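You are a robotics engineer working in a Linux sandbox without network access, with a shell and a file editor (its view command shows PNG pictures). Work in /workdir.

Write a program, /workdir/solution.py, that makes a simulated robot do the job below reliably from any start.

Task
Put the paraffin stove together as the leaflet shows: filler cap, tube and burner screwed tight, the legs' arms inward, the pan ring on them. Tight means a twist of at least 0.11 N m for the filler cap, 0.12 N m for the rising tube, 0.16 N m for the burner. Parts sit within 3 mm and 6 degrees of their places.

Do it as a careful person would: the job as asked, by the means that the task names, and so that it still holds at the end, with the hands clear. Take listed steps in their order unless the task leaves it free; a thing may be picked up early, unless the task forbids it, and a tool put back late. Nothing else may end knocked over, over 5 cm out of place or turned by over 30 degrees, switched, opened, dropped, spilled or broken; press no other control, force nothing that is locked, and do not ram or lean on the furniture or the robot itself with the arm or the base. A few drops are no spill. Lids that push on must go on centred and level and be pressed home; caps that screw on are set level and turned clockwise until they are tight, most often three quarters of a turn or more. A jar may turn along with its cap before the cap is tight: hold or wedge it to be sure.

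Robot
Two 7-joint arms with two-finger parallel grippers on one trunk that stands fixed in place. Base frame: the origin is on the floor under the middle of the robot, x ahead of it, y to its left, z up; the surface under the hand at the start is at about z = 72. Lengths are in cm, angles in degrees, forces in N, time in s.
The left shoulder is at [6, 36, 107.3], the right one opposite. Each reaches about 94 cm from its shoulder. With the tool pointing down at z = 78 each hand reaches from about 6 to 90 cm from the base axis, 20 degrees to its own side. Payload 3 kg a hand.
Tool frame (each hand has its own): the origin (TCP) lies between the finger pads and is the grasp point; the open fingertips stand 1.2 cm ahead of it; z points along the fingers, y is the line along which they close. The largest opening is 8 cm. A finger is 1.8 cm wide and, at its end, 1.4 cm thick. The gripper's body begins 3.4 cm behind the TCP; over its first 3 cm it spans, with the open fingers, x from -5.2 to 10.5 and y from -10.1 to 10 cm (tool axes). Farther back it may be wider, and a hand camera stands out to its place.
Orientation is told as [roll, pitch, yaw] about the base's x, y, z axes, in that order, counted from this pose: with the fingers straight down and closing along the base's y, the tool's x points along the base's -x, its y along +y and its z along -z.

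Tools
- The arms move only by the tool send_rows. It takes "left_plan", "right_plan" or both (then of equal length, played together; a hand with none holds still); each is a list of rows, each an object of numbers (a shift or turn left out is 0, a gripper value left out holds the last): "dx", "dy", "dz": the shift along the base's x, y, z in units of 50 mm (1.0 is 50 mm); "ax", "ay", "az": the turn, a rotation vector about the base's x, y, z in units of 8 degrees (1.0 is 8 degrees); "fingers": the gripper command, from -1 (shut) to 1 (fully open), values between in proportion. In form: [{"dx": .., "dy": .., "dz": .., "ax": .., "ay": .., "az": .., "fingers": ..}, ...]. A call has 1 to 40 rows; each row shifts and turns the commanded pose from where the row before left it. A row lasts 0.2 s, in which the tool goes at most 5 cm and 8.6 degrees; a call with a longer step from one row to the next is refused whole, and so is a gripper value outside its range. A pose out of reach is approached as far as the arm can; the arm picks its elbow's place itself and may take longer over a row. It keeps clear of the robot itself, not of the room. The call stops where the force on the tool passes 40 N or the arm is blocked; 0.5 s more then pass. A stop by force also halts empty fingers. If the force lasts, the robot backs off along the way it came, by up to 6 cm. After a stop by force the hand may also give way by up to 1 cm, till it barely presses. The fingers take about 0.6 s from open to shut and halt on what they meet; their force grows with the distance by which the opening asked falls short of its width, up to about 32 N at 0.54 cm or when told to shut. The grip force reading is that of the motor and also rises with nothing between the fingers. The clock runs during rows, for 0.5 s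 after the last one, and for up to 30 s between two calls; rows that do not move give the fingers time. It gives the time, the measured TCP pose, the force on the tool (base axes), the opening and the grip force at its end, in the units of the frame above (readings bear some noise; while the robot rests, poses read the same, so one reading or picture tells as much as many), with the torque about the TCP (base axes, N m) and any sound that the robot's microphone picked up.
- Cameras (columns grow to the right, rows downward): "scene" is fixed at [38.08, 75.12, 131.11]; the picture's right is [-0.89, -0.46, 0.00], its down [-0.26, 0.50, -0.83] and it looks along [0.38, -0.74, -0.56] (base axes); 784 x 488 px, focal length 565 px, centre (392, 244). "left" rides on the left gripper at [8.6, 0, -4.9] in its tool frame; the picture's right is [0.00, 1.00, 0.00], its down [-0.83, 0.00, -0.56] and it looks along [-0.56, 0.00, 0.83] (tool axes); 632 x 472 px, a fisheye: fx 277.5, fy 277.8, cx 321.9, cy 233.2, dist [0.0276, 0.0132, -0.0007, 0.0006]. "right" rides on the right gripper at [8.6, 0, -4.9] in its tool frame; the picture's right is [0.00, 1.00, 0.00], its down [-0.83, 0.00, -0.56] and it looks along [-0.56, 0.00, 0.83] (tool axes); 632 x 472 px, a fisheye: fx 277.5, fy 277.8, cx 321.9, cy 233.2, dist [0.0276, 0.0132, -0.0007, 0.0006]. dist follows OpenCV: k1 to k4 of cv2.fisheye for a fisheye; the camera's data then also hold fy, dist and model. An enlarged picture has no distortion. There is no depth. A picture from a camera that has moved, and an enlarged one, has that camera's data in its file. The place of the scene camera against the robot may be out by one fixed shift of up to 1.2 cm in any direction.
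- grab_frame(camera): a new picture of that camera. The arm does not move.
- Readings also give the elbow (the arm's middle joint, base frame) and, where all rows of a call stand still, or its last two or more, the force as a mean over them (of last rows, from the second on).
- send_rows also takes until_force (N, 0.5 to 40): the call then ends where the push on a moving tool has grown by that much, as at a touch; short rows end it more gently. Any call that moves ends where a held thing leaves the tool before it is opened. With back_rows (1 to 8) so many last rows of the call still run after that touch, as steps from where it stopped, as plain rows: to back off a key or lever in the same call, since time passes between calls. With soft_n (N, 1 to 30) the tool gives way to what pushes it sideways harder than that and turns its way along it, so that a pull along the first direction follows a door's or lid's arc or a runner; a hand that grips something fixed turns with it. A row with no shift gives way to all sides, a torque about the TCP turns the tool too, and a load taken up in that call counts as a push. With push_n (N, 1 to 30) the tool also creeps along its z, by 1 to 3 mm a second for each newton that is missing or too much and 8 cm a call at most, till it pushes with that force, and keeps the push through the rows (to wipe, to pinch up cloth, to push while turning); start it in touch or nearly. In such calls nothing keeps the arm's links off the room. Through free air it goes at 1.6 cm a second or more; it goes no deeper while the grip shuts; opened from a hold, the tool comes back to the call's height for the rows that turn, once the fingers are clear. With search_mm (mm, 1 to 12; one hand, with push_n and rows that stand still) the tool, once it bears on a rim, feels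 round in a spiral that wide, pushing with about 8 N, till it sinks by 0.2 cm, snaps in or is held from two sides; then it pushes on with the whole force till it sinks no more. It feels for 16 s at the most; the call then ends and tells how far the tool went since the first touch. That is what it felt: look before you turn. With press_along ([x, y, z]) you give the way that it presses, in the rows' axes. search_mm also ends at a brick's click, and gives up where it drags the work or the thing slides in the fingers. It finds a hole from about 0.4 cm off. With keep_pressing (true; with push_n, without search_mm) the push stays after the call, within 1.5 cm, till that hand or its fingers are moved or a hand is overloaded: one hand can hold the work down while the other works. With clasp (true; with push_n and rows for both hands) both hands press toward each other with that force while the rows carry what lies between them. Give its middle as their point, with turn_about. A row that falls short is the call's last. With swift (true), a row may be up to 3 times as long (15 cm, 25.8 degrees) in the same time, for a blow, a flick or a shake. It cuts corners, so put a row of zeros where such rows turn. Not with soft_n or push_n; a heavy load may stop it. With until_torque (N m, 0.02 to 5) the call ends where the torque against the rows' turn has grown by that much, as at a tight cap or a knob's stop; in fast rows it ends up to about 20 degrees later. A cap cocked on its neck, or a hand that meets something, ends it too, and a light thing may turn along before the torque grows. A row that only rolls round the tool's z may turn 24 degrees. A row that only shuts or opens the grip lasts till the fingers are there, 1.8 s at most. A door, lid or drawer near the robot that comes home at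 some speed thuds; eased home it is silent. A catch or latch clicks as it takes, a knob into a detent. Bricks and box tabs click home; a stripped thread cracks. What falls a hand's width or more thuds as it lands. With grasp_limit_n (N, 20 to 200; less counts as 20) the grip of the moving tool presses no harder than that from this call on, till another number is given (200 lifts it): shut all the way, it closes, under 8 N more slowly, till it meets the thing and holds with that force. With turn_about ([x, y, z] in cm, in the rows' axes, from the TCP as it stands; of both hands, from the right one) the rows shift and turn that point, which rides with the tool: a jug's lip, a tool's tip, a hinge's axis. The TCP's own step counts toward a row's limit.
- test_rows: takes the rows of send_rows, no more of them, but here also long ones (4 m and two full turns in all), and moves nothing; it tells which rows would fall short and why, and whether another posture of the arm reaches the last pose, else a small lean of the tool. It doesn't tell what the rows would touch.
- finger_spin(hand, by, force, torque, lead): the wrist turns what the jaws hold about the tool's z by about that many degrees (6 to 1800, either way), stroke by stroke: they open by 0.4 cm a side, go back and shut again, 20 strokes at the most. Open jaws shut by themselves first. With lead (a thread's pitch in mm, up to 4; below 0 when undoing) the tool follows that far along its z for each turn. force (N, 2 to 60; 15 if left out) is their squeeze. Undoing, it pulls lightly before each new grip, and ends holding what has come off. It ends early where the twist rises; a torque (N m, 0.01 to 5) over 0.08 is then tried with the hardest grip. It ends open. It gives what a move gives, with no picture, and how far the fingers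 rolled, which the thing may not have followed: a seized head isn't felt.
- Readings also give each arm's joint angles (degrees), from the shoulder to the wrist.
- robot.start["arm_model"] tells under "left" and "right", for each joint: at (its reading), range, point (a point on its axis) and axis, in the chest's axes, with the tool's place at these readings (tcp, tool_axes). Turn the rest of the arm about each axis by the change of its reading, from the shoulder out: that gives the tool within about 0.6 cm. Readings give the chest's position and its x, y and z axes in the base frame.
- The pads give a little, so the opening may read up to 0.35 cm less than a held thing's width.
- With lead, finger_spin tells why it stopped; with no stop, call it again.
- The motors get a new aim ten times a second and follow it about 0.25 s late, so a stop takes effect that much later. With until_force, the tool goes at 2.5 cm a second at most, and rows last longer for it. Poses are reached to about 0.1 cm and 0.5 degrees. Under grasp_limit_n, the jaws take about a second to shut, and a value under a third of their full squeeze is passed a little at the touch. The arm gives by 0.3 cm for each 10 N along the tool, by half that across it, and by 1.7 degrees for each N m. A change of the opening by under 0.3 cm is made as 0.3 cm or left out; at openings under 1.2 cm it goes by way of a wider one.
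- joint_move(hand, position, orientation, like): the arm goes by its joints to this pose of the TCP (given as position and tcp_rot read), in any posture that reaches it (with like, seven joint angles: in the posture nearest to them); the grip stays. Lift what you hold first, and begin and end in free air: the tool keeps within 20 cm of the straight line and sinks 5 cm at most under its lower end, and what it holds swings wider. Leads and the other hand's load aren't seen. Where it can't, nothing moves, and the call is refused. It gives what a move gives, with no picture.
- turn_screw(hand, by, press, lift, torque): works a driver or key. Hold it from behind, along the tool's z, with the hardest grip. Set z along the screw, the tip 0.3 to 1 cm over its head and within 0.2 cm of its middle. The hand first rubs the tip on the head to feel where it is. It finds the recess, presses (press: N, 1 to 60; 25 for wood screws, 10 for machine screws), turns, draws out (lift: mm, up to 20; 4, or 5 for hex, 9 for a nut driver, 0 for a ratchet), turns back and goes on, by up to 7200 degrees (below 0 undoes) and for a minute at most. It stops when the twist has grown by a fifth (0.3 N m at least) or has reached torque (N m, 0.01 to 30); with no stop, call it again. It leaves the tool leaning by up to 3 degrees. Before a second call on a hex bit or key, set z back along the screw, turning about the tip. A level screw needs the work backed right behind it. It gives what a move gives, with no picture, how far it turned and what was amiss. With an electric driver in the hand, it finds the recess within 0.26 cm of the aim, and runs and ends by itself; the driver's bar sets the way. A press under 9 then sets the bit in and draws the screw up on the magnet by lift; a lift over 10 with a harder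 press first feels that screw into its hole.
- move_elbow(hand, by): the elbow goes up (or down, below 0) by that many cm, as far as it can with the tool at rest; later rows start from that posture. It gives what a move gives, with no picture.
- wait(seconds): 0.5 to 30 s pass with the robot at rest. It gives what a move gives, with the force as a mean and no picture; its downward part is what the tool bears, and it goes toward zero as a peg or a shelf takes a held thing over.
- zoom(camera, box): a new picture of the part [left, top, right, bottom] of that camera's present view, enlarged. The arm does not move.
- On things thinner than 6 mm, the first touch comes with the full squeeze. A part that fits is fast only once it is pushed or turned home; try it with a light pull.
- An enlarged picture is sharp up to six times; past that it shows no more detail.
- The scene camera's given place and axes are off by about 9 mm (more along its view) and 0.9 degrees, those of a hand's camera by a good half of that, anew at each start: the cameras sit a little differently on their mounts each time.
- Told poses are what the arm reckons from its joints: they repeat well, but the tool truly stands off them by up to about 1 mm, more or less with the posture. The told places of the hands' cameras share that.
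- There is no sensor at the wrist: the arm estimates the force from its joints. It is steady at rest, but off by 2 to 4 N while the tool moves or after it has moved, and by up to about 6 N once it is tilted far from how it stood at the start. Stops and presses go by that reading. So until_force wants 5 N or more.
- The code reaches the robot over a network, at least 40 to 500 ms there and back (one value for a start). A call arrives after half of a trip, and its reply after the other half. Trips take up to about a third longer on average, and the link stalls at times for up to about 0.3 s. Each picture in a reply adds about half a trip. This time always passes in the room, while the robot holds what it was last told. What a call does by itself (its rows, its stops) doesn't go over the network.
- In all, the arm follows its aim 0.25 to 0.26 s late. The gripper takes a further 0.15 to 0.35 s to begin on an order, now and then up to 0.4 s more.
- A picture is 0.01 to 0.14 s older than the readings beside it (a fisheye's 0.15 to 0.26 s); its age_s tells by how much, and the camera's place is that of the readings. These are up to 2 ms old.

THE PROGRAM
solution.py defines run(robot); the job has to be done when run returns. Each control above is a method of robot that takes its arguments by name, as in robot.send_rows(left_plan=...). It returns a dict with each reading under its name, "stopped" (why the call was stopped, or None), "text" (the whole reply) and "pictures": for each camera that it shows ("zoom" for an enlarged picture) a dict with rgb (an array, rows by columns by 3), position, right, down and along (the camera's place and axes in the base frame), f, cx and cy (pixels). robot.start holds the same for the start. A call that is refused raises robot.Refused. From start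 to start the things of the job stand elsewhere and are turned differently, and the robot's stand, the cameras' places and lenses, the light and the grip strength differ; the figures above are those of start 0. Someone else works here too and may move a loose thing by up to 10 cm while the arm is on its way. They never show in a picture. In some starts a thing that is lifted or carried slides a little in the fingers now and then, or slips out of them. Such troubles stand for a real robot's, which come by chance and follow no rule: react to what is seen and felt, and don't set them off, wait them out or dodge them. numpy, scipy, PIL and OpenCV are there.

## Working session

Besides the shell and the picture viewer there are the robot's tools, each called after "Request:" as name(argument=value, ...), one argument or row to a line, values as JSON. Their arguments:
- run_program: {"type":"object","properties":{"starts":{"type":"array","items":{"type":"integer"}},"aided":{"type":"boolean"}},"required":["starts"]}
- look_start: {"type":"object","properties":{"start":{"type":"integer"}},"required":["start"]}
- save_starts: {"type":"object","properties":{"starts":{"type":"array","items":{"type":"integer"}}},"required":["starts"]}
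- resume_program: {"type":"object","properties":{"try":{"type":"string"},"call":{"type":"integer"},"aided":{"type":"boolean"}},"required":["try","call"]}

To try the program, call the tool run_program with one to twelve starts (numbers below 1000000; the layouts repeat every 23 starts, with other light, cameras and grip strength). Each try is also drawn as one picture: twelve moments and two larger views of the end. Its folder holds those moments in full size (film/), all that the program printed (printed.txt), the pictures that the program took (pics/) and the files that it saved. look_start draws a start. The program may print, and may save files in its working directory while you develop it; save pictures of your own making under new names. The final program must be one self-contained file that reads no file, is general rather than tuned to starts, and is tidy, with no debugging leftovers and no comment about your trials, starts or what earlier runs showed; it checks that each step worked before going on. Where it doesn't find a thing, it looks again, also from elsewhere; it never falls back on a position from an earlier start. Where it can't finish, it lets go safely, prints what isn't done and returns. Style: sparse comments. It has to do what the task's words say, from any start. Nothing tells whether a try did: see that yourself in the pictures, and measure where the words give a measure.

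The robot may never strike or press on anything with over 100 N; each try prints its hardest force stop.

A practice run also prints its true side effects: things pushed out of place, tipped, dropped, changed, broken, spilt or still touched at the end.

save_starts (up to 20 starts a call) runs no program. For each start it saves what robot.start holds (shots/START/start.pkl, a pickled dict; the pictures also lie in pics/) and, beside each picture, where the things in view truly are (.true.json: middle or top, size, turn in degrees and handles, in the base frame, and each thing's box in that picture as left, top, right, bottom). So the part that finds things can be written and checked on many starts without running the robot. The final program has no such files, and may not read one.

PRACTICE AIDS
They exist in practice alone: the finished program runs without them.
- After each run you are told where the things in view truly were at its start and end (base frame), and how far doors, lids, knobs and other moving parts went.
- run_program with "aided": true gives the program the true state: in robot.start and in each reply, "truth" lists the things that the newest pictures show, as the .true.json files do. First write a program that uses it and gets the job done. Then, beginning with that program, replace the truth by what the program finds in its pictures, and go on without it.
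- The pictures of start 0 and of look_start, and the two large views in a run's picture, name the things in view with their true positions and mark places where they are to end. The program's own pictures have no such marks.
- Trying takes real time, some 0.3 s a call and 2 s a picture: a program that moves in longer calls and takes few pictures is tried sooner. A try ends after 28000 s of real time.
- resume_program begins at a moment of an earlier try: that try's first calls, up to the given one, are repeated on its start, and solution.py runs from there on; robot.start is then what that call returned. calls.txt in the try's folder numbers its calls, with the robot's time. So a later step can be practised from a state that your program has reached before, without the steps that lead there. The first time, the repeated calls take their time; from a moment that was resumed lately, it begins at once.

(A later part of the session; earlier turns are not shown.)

```bash
cd /workdir/dev; cat p8_job.py p9_run.py; cat dbg.py e11.py ck.py mk.sh; ls; ls ../runs | tail -20
```

```text
# ---------------------------------------------------------------- the job

PITCH = {"filler cap": 0.15, "rising tube": 0.125, "burner": 0.125}
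PRESS = {"filler cap": 9, "rising tube": 10, "burner": 13}
GRIP_HEIGHT = {"filler cap": 1.45, "rising tube": 2.55, "burner": 3.0}
STROKE = 240
FOOTPRINT = ([((0, 0, 0), 6.2)] + [(S[:3, 3], 1.0) for S in SOCKETS]
             + [(apply(flat(0, 0, 0, 30), (r, 0, 0)), 1.1) for r in (7, 8.6)])


class Job(Hands):
    def __init__(self, robot):
        super().__init__(robot)
        self.tight, self.fetched, self.hemmed_in = set(), set(), set()
        self.work_place, self.bad_places = None, []

    def undone(self):
        return [name for name in ORDER if name not in (self.tight if name in SCREWED else self.mounted)]

    def due(self):
        """The part to fit next; of the legs, the nearest that stands."""
        name, legs = self.undone()[0], [leg for leg in LEGS if leg in self.loose]
        return min(legs, key=lambda leg: self.loose[leg][0, 3] - 50 * self.loose[leg][2, 2]) if name in LEGS else name

    def awkward(self, name):
        """Whether a loose part leaves the arms little choice of how to take it."""
        T = self.loose.get(name)
        return T is not None and (T[2, 2] < 0.5 or min(strain(side, T[:3, 3]) for side in SHOULDERS) > 4
                                  or norm((T - self.loose["tank"])[:2, 3]) < 9 + extent(name) * (name not in LEGS))

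    # the tank's place

    def work_places(self):
        """Poses for the tank with their costs and the small things in the way, the best first."""
        tank, todo = self.loose["tank"], self.undone()
        x, y, turn = (a.ravel() for a in np.meshgrid(np.arange(58, 84.0), np.arange(-16, 34.0), (0, -20, 20, -45, 45)))
        moves = np.vstack([np.zeros(3), np.column_stack([x - tank[0, 3], y - tank[1, 3], turn])])

        def at(point, share=1.0):
            a = np.radians(heading(tank[:3, 0]) + share * moves[:, 2])
            offset = np.column_stack([np.cos(a), np.sin(a)]) * point[0] + np.column_stack([-np.sin(a), np.cos(a)]) * point[1]
            return tank[:2, 3] + share * moves[:, :2] + offset

        cost = norm(moves[:, :2], axis=1) / 15 + abs(moves[:, 2]) / 90 + moves.any(1)
        nearest_leg = min((self.loose[leg][:3, 3] for leg in LEGS if leg in self.loose), key=norm, default=None)
        sockets = iter(inv(tank) @ S for S in self.seats(LEGS[0]))
        tall = [apply(self.loose[leg], MESHES[leg].cloud) for leg in LEGS if leg in self.loose]
        tall = cKDTree(np.concatenate(tall + [np.zeros((1, 3))])[:, :2])
        unfit = np.zeros(len(moves), bool)
        for name in todo:
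            seat = at(next(sockets)[:3, 3] if name in LEGS else SEATS[name])
            source = nearest_leg if name in LEGS else self.poses()[name][:3, 3]
            if name in SCREWED:
                cost += np.minimum(*(np.minimum(strain(side, seat), 6) ** 2 / 12 + strain(side, source) ** 2 / 100 for side in SHOULDERS))
                unfit |= (np.minimum(*(strain(side, seat) for side in SHOULDERS)) > 4.5) | (tall.query(seat)[0] < SPIN_RADIUS)
            else:
                cost += np.minimum(*(strain(side, seat) ** 2 / 70 + strain(side, source) ** 2 / 50 for side in SHOULDERS))
        cost += 20 * unfit + 50 * (self.margin()[cells(at((0, 0)))] < 9.5) * moves.any(1)
        for T in self.bad_places:
            cost += 10 * (norm(at((0, 0)) - T[:2, 3], axis=1) < 4)
        blocked = {}
        for name, T in self.loose.items():
            if name != "tank":
                cloud = apply(T, MESHES[name].cloud)
                tree = cKDTree(cloud[cloud[:, 2] < TABLE + 9][::2, :2])
                gaps = [np.min([tree.query(at(c, share), distance_upper_bound=10)[0] - r for c, r in FOOTPRINT], 0)
                        for share in np.linspace(0, 1, 9)]
                blocked[name] = moves.any(1) & ((np.min(gaps, 0) < min(0.7, gaps[0][0] - 0.1)) | (gaps[-1] < 1.5))
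                cost += blocked[name] * (50 if name in (*LEGS, "holder", *self.hemmed_in) else 0.4 if T[2, 2] < 0.5 else 1.6)
        rated, hindrance = [], self.hindrance()
        while cost.min() < 50 and len(rated) < 200 and sum(c < cost.min() for c, *_ in rated) < 10:
            k = cost.argmin()
            goal = nudged(tank, np.r_[moves[k, :2], 0, 0, 0, moves[k, 2]])
            rated.append((cost[k] + hindrance(goal), goal, [name for name in blocked if blocked[name][k]]))
            cost[norm((moves - moves[k]) * (1, 1, 0.1), axis=1) < 2.5] = np.inf
        return sorted(rated, key=first)[:10]

    def hindrance(self):
        """A function that rates how much the stove, at some pose, keeps the arms from the parts that are hard to take."""
        stove, awkward = [MESHES["tank"].cloud] + [apply(T, MESHES[name].cloud) for name, T in self.mounted.items()], []
        for name in ORDER:
            if self.awkward(name):
                T, due = self.loose[name], name == self.due()
                picks = plans(name, T, [T], self.room(name, "tank", *self.mounted))[:60]
                awkward.append((40 if due else 2, np.concatenate(stove)[::2], picks[::1 if due else 4]))
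            if name not in self.mounted and name not in LEGS:
                stove.append(apply(pose(SEATS[name]), MESHES[name].cloud))

        def rate(goal):
            rooms = ((weight, Room(apply(goal, cloud)), picks) for weight, cloud, picks in awkward)
            return sum(weight for weight, room, picks in rooms if all(
                room.cost(p.side, p.start @ p.grip, hand_boxes(p.width + 2.4, BACK_OFF)) == np.inf for p in picks))

        return rate

    def place_tank(self):
        """Takes one step toward having the tank where the hands can work on it."""
        tank = self.loose["tank"]
        for _, goal, in_the_way in self.work_places():
            if norm(goal - tank) < 0.01:
                self.work_place = goal[:3, 3]
                return
            slide = [nudged(tank, share * np.r_[goal[:3, 3] - tank[:3, 3], rotvec(goal[:3, :3] @ tank[:3, :3].T)])
                     for share in np.linspace(0, 1, 7)]
            room = self.room("tank", *self.mounted, *in_the_way)
            riders = [apply(T, MESHES[name].cloud) for name, T in self.mounted.items()]
            for plan in plans("tank", tank, [goal], room, STEEP + LEANING + SLANTED[:2], riders)[:6]:
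                arm, boxes = self.arms[plan.side], hand_boxes(plan.width + 0.6)
                if (all(room.cost(plan.side, T @ plan.grip, boxes) < np.inf for T in slide)
                        and self.reaches(arm, *(T @ plan.grip for T in slide[::3]))):
                    if not in_the_way:
                        return self.drag_tank(plan)
                    if not self.shift(in_the_way[0], np.concatenate([apply(T, MESHES["tank"].cloud[::5]) for T in slide])):
                        self.hemmed_in.add(in_the_way[0])
                    return None
        self.work_place = tank[:3, 3]

    def drag_tank(self, plan):
        if self.take("tank", plan):
            arm = self.held.arm
            try:
                arm.go(shifted(plan.goal, EZ * 0.05) @ inv(self.held.H), step=0.8, turn=3, until_force=18)
            finally:
                self.loose["tank"] = flat(*self.held.T[:2, 3], TABLE, heading(self.held.T[:3, 0]))
                self.release(arm)
            self.scan(plan.goal[:2, 3], arm=arm)
            if "tank" in self.loose and norm((self.loose["tank"] - plan.goal)[:3, 3]) < 1:
                self.work_place = plan.goal[:3, 3]

    # screwing

    def spinner(self, name):
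        """An arm that can turn a part through a whole stroke at its seat."""
        room, boxes = self.room(name), hand_boxes(BITES[name][1] + 0.8)
        point = self.seats(name)[0][:3, 3] + EZ * (GRIP_HEIGHT[name] + 0.1)
        for side in sorted(self.arms, key=lambda side: wrist(side, point, -EZ)[0]):
            stroke = [with_roll(side, point, -EZ, ROLL_RANGE[side][1] - 20 - a) for a in range(0, STROKE + 31, 10)]
            if all(room.cost(side, T, boxes) < np.inf for T in stroke):
                return self.arms[side]
        return None

    def gauge(self, arm, name):
        """Sees how a part stands on its stud; returns how far it has yet to go down, or None if that can't be seen."""
        tank = self.loose["tank"]
        found, score = fit(MESHES["tank"], tank, [arm.look(self.seats(name)[0][:3, 3] - EZ, 5.5)],
                           (0.3, 0.3, 0.06, 0, 0, 0.7), self.blockers(arm, "tank"), 0.45)
        if score < 0.45:
            self.withdraw(arm)
            self.forget("tank")
            raise Trouble("the tank isn't where it was")
        self.loose["tank"] = found
        T, seat = self.poses()[name], self.seats(name)[0]
        view, blockers = arm.look(apply(T, middle(name)), extent(name) + 0.8), self.blockers(arm, name)
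        T, score = max((fit(MESHES[name], shifted(T, EZ * up) @ flat(0, 0, 0, turn), [view], (0.02, 0.02, 0.2, 0, 0, 8), blockers)
                        for up in (-0.2, -0.08, 0.05) for turn in (0, 15)), key=second)
        if score < 0.5:
            return None
        self.mounted[name] = flat(*SEATS[name][:2], T[2, 3] - found[2, 3], heading((inv(found) @ T)[:3, 0]))
        return T[2, 3] - seat[2, 3]

    def twist(self, arm, name, turn):
        """Turns the gripped part clockwise under a push; returns how far the tank went along."""
        rows = int(np.ceil(abs(turn) / (5 if abs(turn) <= 30 else 15)))
        poses = [nudged(arm.aim, np.r_[0, 0, 0, 0, 0, -turn * k / rows]) for k in range(rows + 1)]
        stopped = arm.follow(poses[:1] + poses, push_n=PRESS[name])
        arm.aim = pose((*poses[-1][:2, 3], arm.T[2, 3]), poses[-1][:3, :3]) if not stopped else arm.T
        tank, part, view = self.loose["tank"], self.poses()[name], arm.frame()
        blockers = [arm.blockers(), MESHES[name].faces_at(part)]
        found = max((fit(MESHES["tank"], turned(tank, part[:3, 3], -EZ * a), [view], (0.15, 0.15, 0.06, 0, 0, 3), blockers)
                     for a in np.linspace(0, turn, int(abs(turn) / 6) + 1)), key=second)[0]
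        along = wrap(heading(tank[:3, 0]) - heading(found[:3, 0]))
        if abs(along) > 1 or norm((found - tank)[:2, 3]) > 0.15:
            self.loose["tank"] = found
        self.mounted[name] = self.mounted[name] @ flat(0, 0, 0, along - turn)
        return along

    def screw(self, arm, name):
        """Turns a part down its thread till the tank, pressed onto the table, turns along or the hardest grip slips."""
        opening, resistance, slips, turn_left = BITES[name][1] + 0.8, 0.0, 0, (THREAD[name] / PITCH[name] + 3) * 360

        def grip_pose(above=0.0):
            T = self.poses()[name]
            G = with_roll(arm.side, T[:3, 3] + EZ * (GRIP_HEIGHT[name] + above), -EZ, ROLL_RANGE[arm.side][1] - 35)
            return nudged(G, np.r_[0, 0, 0, 0, 0, wrap(heading(T[:3, 0]) - heading(G[:3, 0]), 30)])

        def resists():
            return resistance >= 12 or slips >= 3 or turn_left <= 0

        self.travel(arm, grip_pose(4), opening)
        self.gauge(arm, name)
        for _ in range(16):
            arm.go(grip_pose(), step=0.5, turn=20)
            free = ((self.gauge(arm, name) or 0) - 0.08) / PITCH[name] * 360
            arm.go(grip_pose())
            arm.settle(grip_pose())
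            arm.grip(0, grasp_limit_n=200)
            stroke = STROKE if abs(arm.opening - BITES[name][1]) < 0.4 else 0
            while stroke and not resists():
                turn = min(stroke, 120 if free > 120 and resistance < 2 else 24)
                along = self.twist(arm, name, turn)
                stroke, free, turn_left = stroke - turn, free - turn, turn_left - turn
                resistance = max(along, resistance + along - 1.5, 0)
                if abs(apply(inv(arm.T), self.poses()[name][:3, 3])[0]) > 0.4:
                    stroke, slips = 0, slips + (free < 480)
            arm.go(shifted(arm.aim, EZ * 0.03 * max(arm.reading("force")[2] - 2, 0)))
            arm.grip(opening)
            if resists():
                break
        gap = self.gauge(arm, name)
        self.withdraw(arm)
        if not resists() or (gap or 0) > 0.2:
            raise Trouble(f"the {name} didn't come tight")
        self.tight.add(name)

    # the whole

    def step(self):
        """Does the next thing that the assembly needs."""
        self.check_hold()
        self.free_fingers()
        if self.held:
            return self.deliver()
        if self.missing():
            return self.survey()
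        name = self.due()
        if self.work_place is None or norm(self.work_place - self.loose["tank"][:3, 3]) > 3:
            return self.place_tank()
        arm = self.spinner(name) if name in SCREWED else None
        if arm and name in self.mounted:
            return self.screw(arm, name)
        workable = arm or name not in SCREWED
        plan = workable and self.choose(name, self.resting_seats(name), STEEP if name == "pan ring" else TILTS)
        if plan:
            return self.take(name, plan, "tank")
        if (workable or self.awkward(name) and name not in self.fetched) and self.shift(name):
            return self.fetched.add(name)
        T = self.poses()[name]
        for other in SMALL + ("pan ring",):
            if other != name and other in self.loose and workable and not plans(name, T, [T], self.room(name)):
                if plans(name, T, [T], self.room(name, other)) and self.shift(other, apply(T, MESHES[name].cloud)):
                    return None
        self.work_place = None
        self.bad_places.append(self.loose["tank"])
        raise Trouble(f"there is no way to fit the {name} from here")

    def calibrate(self):
        for arm in self.arms.values():
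            if arm.calibrate() < 0.7:
                self.park(arm)
                arm.calibrate()

    def put_aside(self):
        if self.held:
            self.held.base, self.held.tries = None, 1
            self.deliver()

    def put_down_here(self):
        if self.held:
            arm = self.held.arm
            arm.go(shifted(arm.aim, -EZ * (self.held.T[2, 3] - TABLE)), step=0.4, until_force=8)
            self.release(arm)


def attempt(action, *arguments):
    """Runs one action; False if it went wrong."""
    try:
        action(*arguments)
    except Exception as trouble:
        print(f"{type(trouble).__name__}: {trouble}")
        return False
    return True


def run(robot):
    job = Job(robot)
    attempt(job.calibrate)
    setbacks = steps = 0
    while job.undone() and setbacks < 16 and steps < 60 and job.rounds < 12:
        before = len(job.undone())
        setbacks += not attempt(job.step)
        steps += 1
        if len(job.undone()) < before:
            setbacks = steps = 0
    for action in (job.check_hold, job.put_aside, job.put_down_here, job.free_fingers):
        attempt(action)
    for arm in job.arms.values():
        attempt(job.park, arm)
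    print("Not done: " + ", ".join(job.undone()) if job.undone() else "The stove is assembled.")
import pickle
from PIL import Image
np.set_printoptions(precision=3,suppress=True,linewidth=170)
def save(name,view,arm=None,items=(),blockers=(),mesh=None):
    d=dict(view.picture); d['T']=view.T
    if arm is not None: d['tool']=arm.T; d['opening']=arm.opening
    d['items']=[(n,T) for n,T in items]; d['blockers']=[np.float32(x) for x in blockers]
    pickle.dump(d,open(name+'.pkl','wb'))
    im=view.rgb.copy()
    for n,T in items:
        p=Probe(mesh or MESHES[n],T,view,3,blockers)
        if len(p.P):
            st,pl=p.peaks(); q=(st*np.exp(-.5*(pl/1.5)**2)).max(1)
            for uv,s in zip(p.uv,q): cv2.circle(im,tuple(np.rint(uv*16).astype(int)),14,(0,255,0) if s>.4 else (255,0,0),-1,cv2.LINE_AA,4)
    Image.fromarray(im).save(name+'.png')
def show(a,tag=''):
    L=a.readings; h=a.side
    print(tag,'t',L['time_s'],'p',L[h+'_position'],'rot',L[h+'_tcp_rot'],'F',L[h+'_force'],'T',L[h+'_ft_torque'],'open',L[h+'_opening'],'gf',L[h+'_grasp_force'],'q7',L[h+'_joint angles'][6])
def extra(reply):
    return [l for l in reply['text'].split('\n') if not l.startswith(('left_','right_','chest','time_s'))]
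def truth(readings,name): return [t for t in readings['truth'] if t['name']==name]
def tank_truth(t):
    T=flat(t['centre'][0],t['centre'][1],72,t['yaw']); return T@pose((-.64,-.85,0))
def down(p,yaw=0): return pose(p,rot(EZ*yaw)@DOWN)
import time
NM={'inner cap':'inner burner cap','outer cap':'outer burner cap','tank':'stove tank','holder':'leg holder',**dict.fromkeys(LEGS,'stove leg')}
RD={}
def true_of(name,T):
    off={'tank':(.64,.85,4),**dict.fromkeys(LEGS,(-1.45,0,8))}.get(name,middle(name))
    p=apply(T,off); c=[t for t in RD['r'].get('truth',[]) if t['name']==NM.get(name,name)]
    if not c: return None
    t=min(c,key=lambda t:norm(t['centre']-p)); return t,p-t['centre']
def err(name,T):
    r=true_of(name,T)
    if r is None: return ''
    t,e=r; s='e(%d,%d,%d)'%tuple(np.rint(e*10))
    if name in LEGS or name=='tank': s+='y%.0f'%wrap(heading(T[:3,0])-t['yaw'])
    return s
def report(b):
    print('; '.join(f"{n.split()[0]} {err(n,T)}" for n,T in b.poses().items()))
_fit=fit; FITS=[]
def fit(mesh,T,views,spread,blockers=(),search=0.0):
    r=_fit(mesh,T,views,spread,blockers,search); FITS.append((mesh,views,blockers,r)); del FITS[:-150]; return r
def snap(tag,k=-1):
    mesh,views,bl,(T,s)=FITS[k]; n=([n for n,m in MESHES.items() if m.V is mesh.V]+['tank'])[0]
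    for i,v in enumerate(views): save(f"{tag}{'_%d'%i if i else ''}",v,None,[(n,T)],bl,mesh)
def setup(b):
    RD['r']=b.arms['left'].readings
    class D(dict):
        def __setitem__(s,n,T):
            ks=[k for k,f in enumerate(FITS) if f[3][0] is T]
            if ks and RD.get('verbose',1):
                print(f"  {n} {FITS[ks[-1]][3][1]:.2f} {err(n,T)}",end=''); RD['n']=RD.get('n',0)+1; snap(f"s{RD['n']:03d}_{n.split()[0]}",ks[-1])
            dict.__setitem__(s,n,T)
    b.loose=D(b.loose)

import glob,os
def rel(name):
    t={t['name']:t for t in RD['r'].get('truth',[])}
    if 'stove tank' not in t or NM.get(name,name) not in t: return ''
    a,b=t['stove tank'],t[NM.get(name,name)]
    return f"[y{a['yaw']:.0f} foot{b['foot_top_z'][0]} t{b['tilt']} r{wrap(b['yaw']-a['yaw']):.0f}]"
def checkpoint(b):
    d={k:(dict(v) if isinstance(v,dict) else v) for k,v in b.__dict__.items() if not callable(v) and k not in('arms','held')}
    d['held']=b.held and dict(b.held.__dict__,arm=b.held.arm.side)
    d['arms']={s:(a.mount,a.aim) for s,a in b.arms.items()}
    d['where']=RD['r']['left_position']+RD['r']['right_position']
    pickle.dump(d,open(f"ck_{RD['r']['time_s']:.1f}.pkl",'wb'))
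def restore(b,start):
    c=[(abs(float(f.split('ck_')[1][:-4])-start['time_s']),-os.path.getmtime(f),f) for f in glob.glob('/workdir/runs/*/ck_*.pkl')]
    for _,_,f in sorted(c)[:30]:
        d=pickle.load(open(f,'rb'))
        if norm(np.array(d['where'])-np.array(list(start['left_position'])+list(start['right_position'])))<.3: break
    else: raise SystemExit('no checkpoint')
    for s,(m,aim) in d.pop('arms').items(): b.arms[s].mount,b.arms[s].aim=m,aim
    h=d.pop('held'); d.pop('where')
    for k,v in d.items():
        if k=='loose': dict.update(b.loose,v)
        else: setattr(b,k,v)
    if h: b.held=Held.__new__(Held); b.held.__dict__.update(h,arm=b.arms[h['arm']])
def trace(b):
    def hook(n,after):
        f=getattr(b,n)
        def g(*a,**k):
            RD['f0']=len(FITS) and FITS[-1]; RD['H']=b.held and b.held.H.copy()
            r=f(*a,**k); after(r,*a,**k); return r
        setattr(b,n,g)
    def num(): RD['n']=RD.get('n',0)+1; return f"s{RD['n']:03d}"
    def P(s): print(s,end='')
    def took(r,name,p,*a):
        a=b.arms[p.side]; P(f"\n[{RD['r']['time_s']:.0f}] {name[:6]} {p.side[0]} c{p.cost:.0f} {angle((p.start@p.grip)[:3,2],-EZ):.0f}/{angle((p.goal@p.grip)[:3,2],-EZ):.0f}>{p.goal[0,3]:.0f},{p.goal[1,3]:.0f},{p.goal[2,3]:.0f}"+(f" L{max(f[3][1] for f in FITS[-5:] if f[1] is FITS[-1][1])*100:.0f}"+(f" F{a.squeeze:.0f}" if name=='filler cap' else f" w{a.opening*100:.0f}/{a.squeeze:.0f}" if name in LEGS else '') if r else ' False'))
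    hook('take',took)
    def measured(r):
        h=b.held; k=[i for i,f in enumerate(FITS) if f[3][0] is h.H][-1]; d=inv(RD['H'])@h.H; p=apply(inv(RD['H']),(0,0,0))
        P(f" H{FITS[k][3][1]*100:.0f}"+(e if any(c in (e:=err(h.name,h.T)) for c in '23456789') else '')+(f" d{norm(apply(h.H,p)):.1f}/{norm(rotvec(d)):.0f}" if norm(apply(h.H,p))>.25 or norm(rotvec(d))>2.5 else '')); snap(num()+'_held',k)
    hook('measure',measured)
    hook('lower',lambda r,*a,**k: abs(r)>.1 and P(f" gap{r:.2f}"))
    hook('sight',lambda r,*a: (P(f" S{FITS[-1][3][1]*100:.0f}{'w' if FITS[-1][0].focus[1]>5 else ''}"),snap(num()+'_sight')))
    def confirmed(r,arm,name,goal,base,sure):
        k=max(range(-5,0),key=lambda k:FITS[k][3][1] if FITS[k][1] is FITS[-1][1] else 0); T,q=FITS[k][3]; o=inv(goal)@T
        if r or sure<.7: P(f" C{q*100:.0f}"+(f" {norm(o[:2,3]):.2f},{o[2,3]:.2f},{angle(o[:3,2],EZ):.0f}" if norm(o[:3,3])>.17 or angle(o[:3,2],EZ)>3.5 else '')+('' if name in b.mounted else ' LOOSE')); snap(num()+'_put',k)
    hook('find_on',confirmed)
    hook('gauge',lambda r,arm,name: P(f" {r*100:.0f}" if r is not None else ' g?'))
    hook('twist',lambda r,arm,name,turn: (abs(r)>1.5 and P(f" a{r:.0f}"+(f"/{turn}" if turn!=24 else '')), abs(x:=apply(inv(arm.T),b.poses()[name][:3,3])[0])>.3 and P(f"x{x*10:.0f}"), abs(r)>1.5 and name=='filler cap' and P(rel(name).split(' ')[-1][:-1])))
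    f0=b.forget
    def forget(n): P(f" -{n[:6]}"); f0(n)
    b.forget=forget
_follow=Arm.follow
def follow(self,poses,opening=None,**o):
    s=_follow(self,poses,opening,**o)
    x=[l for l in extra(self.readings) if any(w in l for w in ('sound','hear','click','crack','thud'))]
    if x: print(' SOUND',x,end='')
    if s and o.get('until_force',99)>=10: print(f" STOP[{self.readings['time_s']:.0f}] {s.split(': ',1)[-1][:26]} left{np.round(poses[-1][:3,3]-self.T[:3,3],1)}",end='')
    return s
Arm.follow=follow

import traceback
_init=Job.__init__
def init(b,robot):
    _init(b,robot); setup(b); trace(b); RD['verbose']=0; RD['b']=b
    if robot.start['time_s']>0: restore(b,robot.start); b.calibrate=lambda: None
    step=b.step
    def st(): checkpoint(b); return step()
    b.step=st
Job.__init__=init
def attempt(action,*a):
    try: action(*a)
    except Exception as t:
        print(f"\nTROUBLE[{RD['r']['time_s']:.0f}]",str(t).split(': ',1)[-1][:50],end='')
        if not isinstance(t,Trouble): traceback.print_exc(-3)
        RD['bad']=RD.get('bad',0)+1
        if FITS: snap(f"trouble{RD['bad']}")
        if RD['bad']>RD.get('patience',9): RD['b'].rounds=99
        return False
    return True
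_run=run
def run(robot):
    _run(robot); b=RD['b']
    if 'truth' in RD['r'] and 'tank' in b.loose:
        a=b.arms['left']; b.travel(a,view_pose(b.loose['tank'][:3,3]+EZ*10,36,55,0),8,TABLE+24); v=a.look(b.loose['tank'][:3,3]+EZ*9,12); save('zfinal',v)
        th=RD['r']['truth']; t=truth(RD['r'],'stove tank')
        if t:
            T=tank_truth(t[0]); out=[]
            for x in th:
                n={v:k for k,v in NM.items()}.get(x['name'],x['name']); p=apply(inv(T),x['centre'])
                if n in LEGS:
                    S=min(SOCKETS,key=lambda S:norm(S[:2,3]-p[:2])); e=apply(inv(S),p)-(-1.45,0,8); out.append('leg(%d,%d,%d)'%tuple(np.rint(e*10))+f"t{x['tilt']}")
                elif n in SEATS:
                    e=p-SEATS[n]-middle(n)
                    if norm(e)>0.17 or x['tilt']>0 or n=='pan ring': out.append(n[:3]+'(%d,%d,%d)'%tuple(np.rint(e*10))+f"t{x['tilt']}")
            print('TRUE',' '.join(out))
        b.park(a)
import json,glob,time,sys,pickle
for f in sorted(glob.glob('/workdir/dev/p[0-9]_*.py')): exec(open(f).read())
np.set_printoptions(precision=2,suppress=True,linewidth=170)
class A:
    def __init__(s,side): s.side=side
    def can_reach(s,*a): return True
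def load(run,t):
    f=min(glob.glob(f'/workdir/runs/{run}/ck_*.pkl'),key=lambda f:abs(float(f.split('ck_')[1][:-4])-t))
    d=pickle.load(open(f,'rb')); j=Job.__new__(Job); j.__dict__.update(d); j.held=None; j.arms={k:A(k) for k in SHOULDERS}
    j.reaches=lambda *a: True
    return j
def desc(p): return f"{p.side[0]} c{p.cost:.1f} w{p.width} {angle((p.start@p.grip)[:3,2],-EZ):.0f}/{angle((p.goal@p.grip)[:3,2],-EZ):.0f}>{p.goal[0,3]:.0f},{p.goal[1,3]:.0f},{p.goal[2,3]:.0f}" if p else 'NONE'
def where(j): print(' '.join(f"{n.split()[0][:4]}({apply(T,middle(n))[0]:.0f},{apply(T,middle(n))[1]:.0f}"+(f",y{heading(T[:3,0]):.0f}" if n in('holder','tank') else f",a{heading(T[:3,2]):.0f}" if abs(T[2,2])<.5 else '')+')' for n,T in j.loose.items()))
cd /workdir/dev; cat p0_head.py p1_vision.py p2_models.py p3_arm.py p4_find.py p5_plan.py p6_bench.py p7_hands.py p8_job.py p9_run.py "$@" > ../solution.py; python3 -c "exec(open('/workdir/solution.py').read())"
ba.py
ck.py
dbg.py
devtools.py
dims_f.py
dims_l.py
dims_p.py
dims_p2.py
dims_t.py
e1.py
e10.py
e11.py
e12.py
e13.py
e2.py
e3.py
e4.py
e5.py
e6.py
e7.py
e8.py
e9.py
ed.py
lay.py
lib0.py
mk.sh
mock.py
mont.py
old
p0_head.py
p1_vision.py
p2_models.py
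p3_arm.py
p4_find.py
p5_plan.py
p6_bench.py
p7_hands.py
p8_job.py
p9_run.py
rp.py
sim.py
t1.py
t2.py
t3.py
t4.py
t5.py
t6.py
t7.py
t8.py
t9.py
tri.py
038_start8
039_start8
040_start8
041_start8
042_start10
042_start11
042_start26
042_start27
042_start28
042_start29
042_start9
043_start8
044_start8
045_start8
046_start47
046_start49
046_start52
046_start55
046_start56
046_start57
```

```bash
cd /workdir/dev; cat ../runs/046_start56/printed.txt | cut -c1-400; ls ../runs/046_start56 | tr '\n' ' '; cat t7.py; echo ----; cat t8.py; echo ----; cat t9.py; echo; cat sim.py
```

```text
[53] tank l c0 0/0>63,1,72 L80
[82] filler l c0 0/0>59,2,80 L88 F40 S69 H92 C84 43 48 37 30 14 8 a12r-5 0
[229] rising l c5 16/16>68,20,73 L62 STOP[232] the held thing left the to left[-13.1  21.5  -0.1]
TROUBLE[232] the held thing left the tool; the commanded pose i
TROUBLE[232] the rising tube slipped out of the fingers
TROUBLE[244] there is no way to fit the rising tube from here
[267] tank r c0 0/0>63,4,72 L76
TROUBLE[278] there is no way to fit the rising tube from here
[307] tank l c1 0/0>67,0,72 L82
TROUBLE[320] there is no way to fit the rising tube from here
[347] tank l c1 0/0>71,2,72 L81
TROUBLE[357] there is no way to fit the rising tube from here
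[387] tank r c0 0/0>67,5,72 L76
TROUBLE[397] there is no way to fit the rising tube from here
[419] tank r c0 0/0>64,8,72 L77
TROUBLE[429] there is no way to fit the rising tube from here
[451] tank r c0 0/0>63,12,72 L75
TROUBLE[462] there is no way to fit the rising tube from here
[484] tank r c0 0/0>68,9,72 L76
TROUBLE[495] there is no way to fit the rising tube from hereNot done: rising tube, spirit cup, burner, inner cap, outer cap, first leg, second leg, third leg, pan ring
TRUE leg(160,134,-12)t2 leg(137,183,-12)t2 leg(113,233,-12)t2 pan(429,128,-172)t0 spi(-5,204,-104)t0 inn(-195,-70,-140)t0 out(-159,192,-139)t0 ris(114,125,-83)t90 bur(-113,108,-107)t0
calls.txt ck_0.0.pkl ck_202.9.pkl ck_228.7.pkl ck_231.8.pkl ck_244.2.pkl ck_26.5.pkl ck_278.0.pkl ck_320.3.pkl ck_357.2.pkl ck_397.3.pkl ck_428.6.pkl ck_462.1.pkl ck_495.4.pkl ck_62.3.pkl ck_81.6.pkl ck_95.7.pkl film film.png pics printed.txt s001_sight.pkl s001_sight.png s002_held.pkl s002_held.png s003_put.pkl s003_put.png solution.py trouble1.pkl trouble1.png trouble10.pkl trouble10.png trouble2.pkl trouble2.png trouble3.pkl trouble3.png trouble4.pkl trouble4.png trouble5.pkl trouble5.png trouble6.pkl trouble6.png trouble7.pkl trouble7.png trouble8.pkl trouble8.png trouble9.pkl trouble9.png zfinal.pkl zfinal.png exec(open('ck.py').read())
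for run,t,name in (('042_start10',172,'rising tube'),('042_start10',453,'rising tube'),('042_start29',1025,'second leg'),('042_start26',282,'rising tube'),('042_start27',850,'first leg')):
    j=load(run,t); where(j); T=j.loose[name]; room=j.room(name)
    for hold,w,_ in holds(name):
      for S in spins(name,T):
        for side in SHOULDERS:
            out=[]
            for tilt in TILTS:
                g=hold@pose(R=rot(EY*tilt)@DOWN)
                if (S@g)[2,2]<-.55:
                    G=S@raised(name,g,S); sp=FULL_REACH-wrist(side,G[:3,3],G[:3,2])[0]
                    th,tb=room.gaps(side,G,hand_boxes(w+1.4,BACK_OFF)); c=room.cost(side,G,hand_boxes(w+1.4,BACK_OFF))
                    if sp>1.2: out.append(f"{tilt}:"+(f"{c:.0f}" if c<99 else f"th{th.argmin()}" if th[:5].min()<.5 or th.min()<.08 else f"tb{tb.argmin()}" if tb[:5].min()<.5 or tb.min()<.08 else 'roll'))
            if out and t!=850: print('  ',w,side,' '.join(out))
----
import sys; args=sys.argv[1:]; sys.argv=sys.argv[:1]
exec(open('sim.py').read())
def why(j,name,T=None):
    T=j.loose[name] if T is None else T; room=j.room(name); P=j.poses()
    for side in SHOULDERS:
        c=collections.Counter(); best=np.inf
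        for hold,w,_ in holds(name):
          for S in spins(name,T):
            for tilt in TILTS:
                g=hold@pose(R=rot(EY*tilt)@DOWN)
                if (S@g)[2,2]<-.55:
                    G=S@raised(name,g,S); sp=FULL_REACH-wrist(side,G[:3,3],G[:3,2])[0]
                    if sp>1.2:
                        B=hand_boxes(w+1.4,BACK_OFF); th,tb=room.gaps(side,G,B); k=room.cost(side,G,B)
                        c[f"{angle(G[:3,2],-EZ):.0f}:"+("ok" if k<99 else f"th{th.argmin()}" if th[:5].min()<.5 or th.min()<.08 else f"tb{tb.argmin()}" if tb[:5].min()<.5 or tb.min()<.08 else 'roll')]+=1
        if c: print('    ',side,f"{norm(T[:2,3]-SHOULDERS[side][:2]):.0f}",' '.join(sorted(c))[:200])
for seed in eval(args[1]):
    j=Sim(seed,0); j.__dict__.update(pickle.load(open(f'/tmp/sim{seed}.pkl','rb')))
    if not j.undone(): continue
    name=j.due()
    if name in j.loose: print(seed,name,f"up{j.loose[name][2,2]:.0f} edge{j.edge:.0f}",end=' '); where(j); why(j,name)
----
import sys; args=sys.argv[1:]; sys.argv=sys.argv[:1]
exec(open('t8.py').read().split('for seed in')[0].split('\n',1)[1])
for seed in eval(args[0]):
    j=Sim(seed,0); j.__dict__.update(pickle.load(open(f'/tmp/sim{seed}.pkl','rb'))); name=j.due()
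    print(seed,name,f"up{j.loose[name][2,2]:.0f} edge{j.edge:.0f}",end=' '); where(j); why(j,name)
    tank=j.loose['tank']
    for c,goal,way in j.work_places()[:4]:
        room=j.room('tank',*j.mounted,*way); riders=[apply(T,MESHES[n].cloud) for n,T in j.mounted.items()]
        print(f"      c{c:.1f}",goal[:2,3],round(wrap(heading(goal[:3,0])-heading(tank[:3,0]))),way,len(plans('tank',tank,[goal],room,STEEP+LEANING+SLANTED[:2],riders)))

exec(open('ck.py').read())
class FA:
    def __init__(s,side): s.side=side; s.T=s.aim=PARKED[side]; s.opening=8; s.squeeze=0
    def can_reach(s,*a): return True
def clear(j,name,T,gap):
    c=apply(T,MESHES[name].cloud)
    if c[:,0].min()<j.edge+1 or c[:,0].max()>j.edge+36: return False
    if name in SMALL and gap>1 and min(norm(T[:2,3]-S[:2]) for S in SHOULDERS.values())>86.7: return False
    o=[apply(S,MESHES[n].cloud)[::2,:2] for n,S in j.poses().items() if n!=name]
    return not o or cKDTree(np.concatenate(o)).query(c[::2,:2])[0].min()>gap
class Sim(Job):
    def __init__(j,seed,drop):
        r=j.rng=np.random.default_rng(seed); j.drop=drop; j.log=[]
        j.loose={}; j.mounted={}; j.held=None; j.arms={k:FA(k) for k in SHOULDERS}; j.tight=set(); j.fetched=set(); j.hemmed_in=set(); j.work_place=None; j.bad_places=[]; j.lost_at=[]; j.upset=set(); j.rounds=1
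        j.edge=r.uniform(54,58); dy=r.uniform(-7,7); e=j.edge
        j.bare=(GRID[...,0]>e)&(GRID[...,1]<56+dy); j.leaflet=(1,flat(e+40,5,72))
        def put(n,x,y,R,gap):
            while True:
                T=resting(n,R(),r.uniform(*x),r.uniform(*y)+dy)
                if clear(j,n,T,gap): j.loose[n]=T; return
        any_=lambda: rot(EZ*r.uniform(0,360))
        put('tank',(e+10,e+28),(1,7),any_,0)
        put('holder',(e+10,e+25),(-20,-7),lambda: rot(EZ*r.uniform(-122,-60)),1.5)
        for n,S in zip(LEGS,SLOTS): j.loose[n]=j.loose['holder']@S
        put('pan ring',(e+9,e+32),(-38,-20),any_,2.5)
        for n in SMALL: put(n,(e+3,e+33),(0,43),(lambda: any_()@LYING) if n=='rising tube' else any_,3.5)
    def reaches(j,*a): return True
    def check_hold(j): pass
    def free_fingers(j): pass
    def scan(j,*a,**k): return False
    def survey(j,*a): pass
    def lift(j): j.held.lifted=True
    def take(j,name,plan,base=None):
        arm=j.arms[plan.side]; arm.T=arm.aim=plan.start@plan.grip; arm.opening=plan.width
        j.held=Held(arm,name,plan.start,plan.goal,base); j.log.append(f"{name[:4]}{'>'+(base or 'table')[:3] if base!='tank' else ''}"+(f"[{plan.cost:.0f}]" if plan.cost>5.5 else ''))
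        if name!='tank': del j.loose[name]
        return True
    def drag_tank(j,plan):
        j.loose['tank']=plan.goal; j.work_place=plan.goal[:3,3]; j.log.append('T')
    def falls(j,goal):
        h=j.held; r=j.rng
        if r.random()>=j.drop: return False
        j.held=None; j.upset.add(h.name); s=r.random()**2
        for k in range(300):
            ways=postures(h.name,True); w=np.array({'spirit cup':(7,0,0),'inner cap':(5.5,1,0),'outer cap':(6,.5,0),'filler cap':(4,3,0),'burner':(3.5,6.5),'rising tube':(1,9)}.get(h.name,[1]*len(ways)),float); way=ways[r.choice(len(ways),p=w/w.sum())]
            T=resting(h.name,rot(EZ*r.uniform(0,360))@way[0],*((h.T*(1-s)+goal*s)[:2,3]+r.normal(0,2+k/20+3*(h.name in LEGS),2)))
            if clear(j,h.name,T,0.3): break
        j.loose[h.name]=T; j.log.append('DROP'); return True
    def insert(j,goal):
        h=j.held
        if j.falls(goal): return
        if h.base=='tank': j.mounted[h.name]=inv(j.loose['tank'])@goal
        else: j.loose[h.name]=goal
        j.held=None
    def set_down(j,goal):
        h=j.held
        if j.falls(goal): return
        j.loose[h.name]=goal; j.held=None
    def screw(j,arm,name):
        j.loose['tank']=turned(j.loose['tank'],j.poses()[name][:3,3],-EZ*j.rng.uniform(12,28)); j.mounted[name]=pose(SEATS[name]); j.tight.add(name)
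def play(seed,drop,stop=None):
    j=Sim(seed,drop); setbacks=steps=0; t0=time.time(); j.worst=0
    while j.undone() and setbacks<6 and steps<24:
        before=len(j.undone()); t1=time.time()
        try: j.step()
        except Trouble as t:
            setbacks+=1; j.log.append('!'+str(t).split()[-3][:4])
            if stop: return j
        steps+=1; j.worst=max(j.worst,time.time()-t1)
        if len(j.undone())<before: setbacks=steps=0
    j.time=time.time()-t0
    return j
if __name__=='__main__' and len(sys.argv)>2:
    drop=float(sys.argv[1]); bad=0; n=0; acts=0
    for seed in eval(sys.argv[2]):
        j=play(seed,drop); n+=1; bad+=bool(j.undone()); acts+=len(j.log)
        if j.undone() or len(j.log)>16+12*(drop>0):
            print(seed,'FAIL' if j.undone() else 'ok',' '.join(j.log)[-230:],f"{j.time:.0f}s/{j.worst:.0f}",flush=True)
        if j.undone(): pickle.dump({k:v for k,v in j.__dict__.items() if k not in('arms','held')},open(f'/tmp/sim{seed}.pkl','wb'))
    print('failed',bad,'of',n,'acts',acts/n)
```

```bash
cd /workdir/dev; cat ../runs/046_start52/printed.txt | cut -c1-400; ls ../runs/046_start52 | tr '\n' ' '; cat lay.py
```

```text
[60] tank l c0 0/0>69,1,72 L79
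[103] filler r c2 18/18>72,-2,80 L94 F42 S71 H91 C89 44 46 40 29 12 9 a5r108 a13r108 0 -rising
[277] rising l c3 39/52>71,2,79 False -rising
[306] rising l c4 39/52>71,2,79 L84 S75 H83 C81 46 49 40 34 25 16 5 -0 a8 a7 a5 -3
[528] spirit l c0 0/0>71,2,82 L88 STOP[532] the held thing left the to left[ 0.   0.1 -0. ]
TROUBLE[532] the held thing left the tool; the commanded pose i
TROUBLE[532] the spirit cup slipped out of the fingers
[561] spirit l c0 0/0>71,2,82 L87 S71 H83 C86
[603] burner l c0 0/0>71,2,83 L85 S80w H79 d0.4/0 C83 48 51 42 42 23 18 8 -6 a12 a9 -0
[812] inner  l c2 0/0>71,1,86 L78 S77 H91 C86
[854] outer  l c2 10/10>71,1,86 L90 S74 H76 d0.4/4 C86
[898] third  r c1 2/0>77,-3,74 L85 w383/42 S75 STOP[903] the held thing left the to left[ 0.  -0.1  3.1]
TROUBLE[903] the held thing left the tool; the commanded pose i
TROUBLE[903] the third leg slipped out of the fingers SOUND ['heard: thud'] -third 
[1057] third  r c1 1/0>65,-1,74 False -third 
[1130] third  r c1 3/0>65,-1,74 False -third 
[1255] third  r c1 3/0>65,-1,74 False -third 
[1328] third  r c1 3/0>65,-1,74 False -third 
[1446] third  r c1 3/0>77,-3,74 False -third 
[1515] third  r c1 3/0>65,-1,74 FalseNot done: first leg, second leg, third leg, pan ring
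TRUE leg(88,202,-78)t73 leg(47,-161,-12)t2 leg(82,-118,-12)t2 pan(60,-330,-172)t0
calls.txt ck_0.0.pkl ck_103.3.pkl ck_1049.6.pkl ck_1057.2.pkl ck_1122.1.pkl ck_1130.3.pkl ck_117.5.pkl ck_1246.0.pkl ck_1254.7.pkl ck_1320.3.pkl ck_1328.0.pkl ck_1437.9.pkl ck_1446.3.pkl ck_1507.4.pkl ck_1514.8.pkl ck_256.2.pkl ck_277.2.pkl ck_282.8.pkl ck_30.0.pkl ck_306.1.pkl ck_325.1.pkl ck_505.0.pkl ck_528.4.pkl ck_532.1.pkl ck_537.0.pkl ck_560.7.pkl ck_578.7.pkl ck_603.1.pkl ck_619.4.pkl ck_73.3.pkl ck_788.4.pkl ck_812.5.pkl ck_830.2.pkl ck_854.0.pkl ck_874.3.pkl ck_898.4.pkl ck_903.4.pkl film film.png pics printed.txt s001_sight.pkl s001_sight.png s002_held.pkl s002_held.png s003_put.pkl s003_put.png s004_sight.pkl s004_sight.png s005_held.pkl s005_held.png s006_put.pkl s006_put.png s007_sight.pkl s007_sight.png s008_held.pkl s008_held.png s009_put.pkl s009_put.png s010_sight.pkl s010_sight.png s011_held.pkl s011_held.png s012_put.pkl s012_put.png s013_sight.pkl s013_sight.png s014_held.pkl s014_held.png s015_put.pkl s015_put.png s016_sight.pkl s016_sight.png s017_held.pkl s017_held.png s018_put.pkl s018_put.png s019_sight.pkl s019_sight.png solution.py trouble1.pkl trouble1.png trouble2.pkl trouble2.png trouble3.pkl trouble3.png trouble4.pkl trouble4.png zfinal.pkl zfinal.png import json,pickle,numpy as np,glob
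for s in range(12):
    th={}
    for f in glob.glob(f'shots/{s}/pics/*.true.json'):
        for t in json.load(open(f))['things']:
            th[(t['name'],tuple(t['centre']))]=t
    d=pickle.load(open(f'shots/{s}/start.pkl','rb'))
    print(s,'L',d['left_position'],'R',d['right_position'],'cam',np.round(d['pictures']['scene']['position']))
    print('   ','; '.join(f"{k[0].replace('stove ','').replace(' burner cap','')} {t['centre'][0]:.0f},{t['centre'][1]:.0f}"+(f" y{t['yaw']:.0f}" if k[0] in('stove tank','rising tube','leg holder') else '') for k,t in sorted(th.items())))
```

```bash
cd /workdir/dev; awk '$2>222 && $2<246' ../runs/046_start56/calls.txt | cut -c1-220 | head -40; head -3 ../runs/046_start56/calls.txt; python3 lay.py
```

```text
177 223.1 s send_rows
178 225.1 s send_rows
179 225.8 s send_rows
180 226.6 s send_rows
181 227.4 s send_rows
182 228.7 s send_rows
183 230.1 s send_rows
184 230.2 s test_rows
185 231.0 s send_rows
186 231.8 s send_rows
187 235.1 s send_rows
188 239.9 s send_rows
189 244.2 s send_rows
190 244.3 s zoom
191 244.6 s zoom
192 245.1 s zoom
1 0.1 s grab_frame
2 0.2 s grab_frame
3 0.3 s grab_frameTraceback (most recent call last):
  File "/workdir/dev/lay.py", line 7, in <module>
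    d=pickle.load(open(f'shots/{s}/start.pkl','rb'))
                  ~~~~^^^^^^^^^^^^^^^^^^^^^^^^^^^^^
FileNotFoundError: [Errno 2] No such file or directory: 'shots/0/start.pkl'
```

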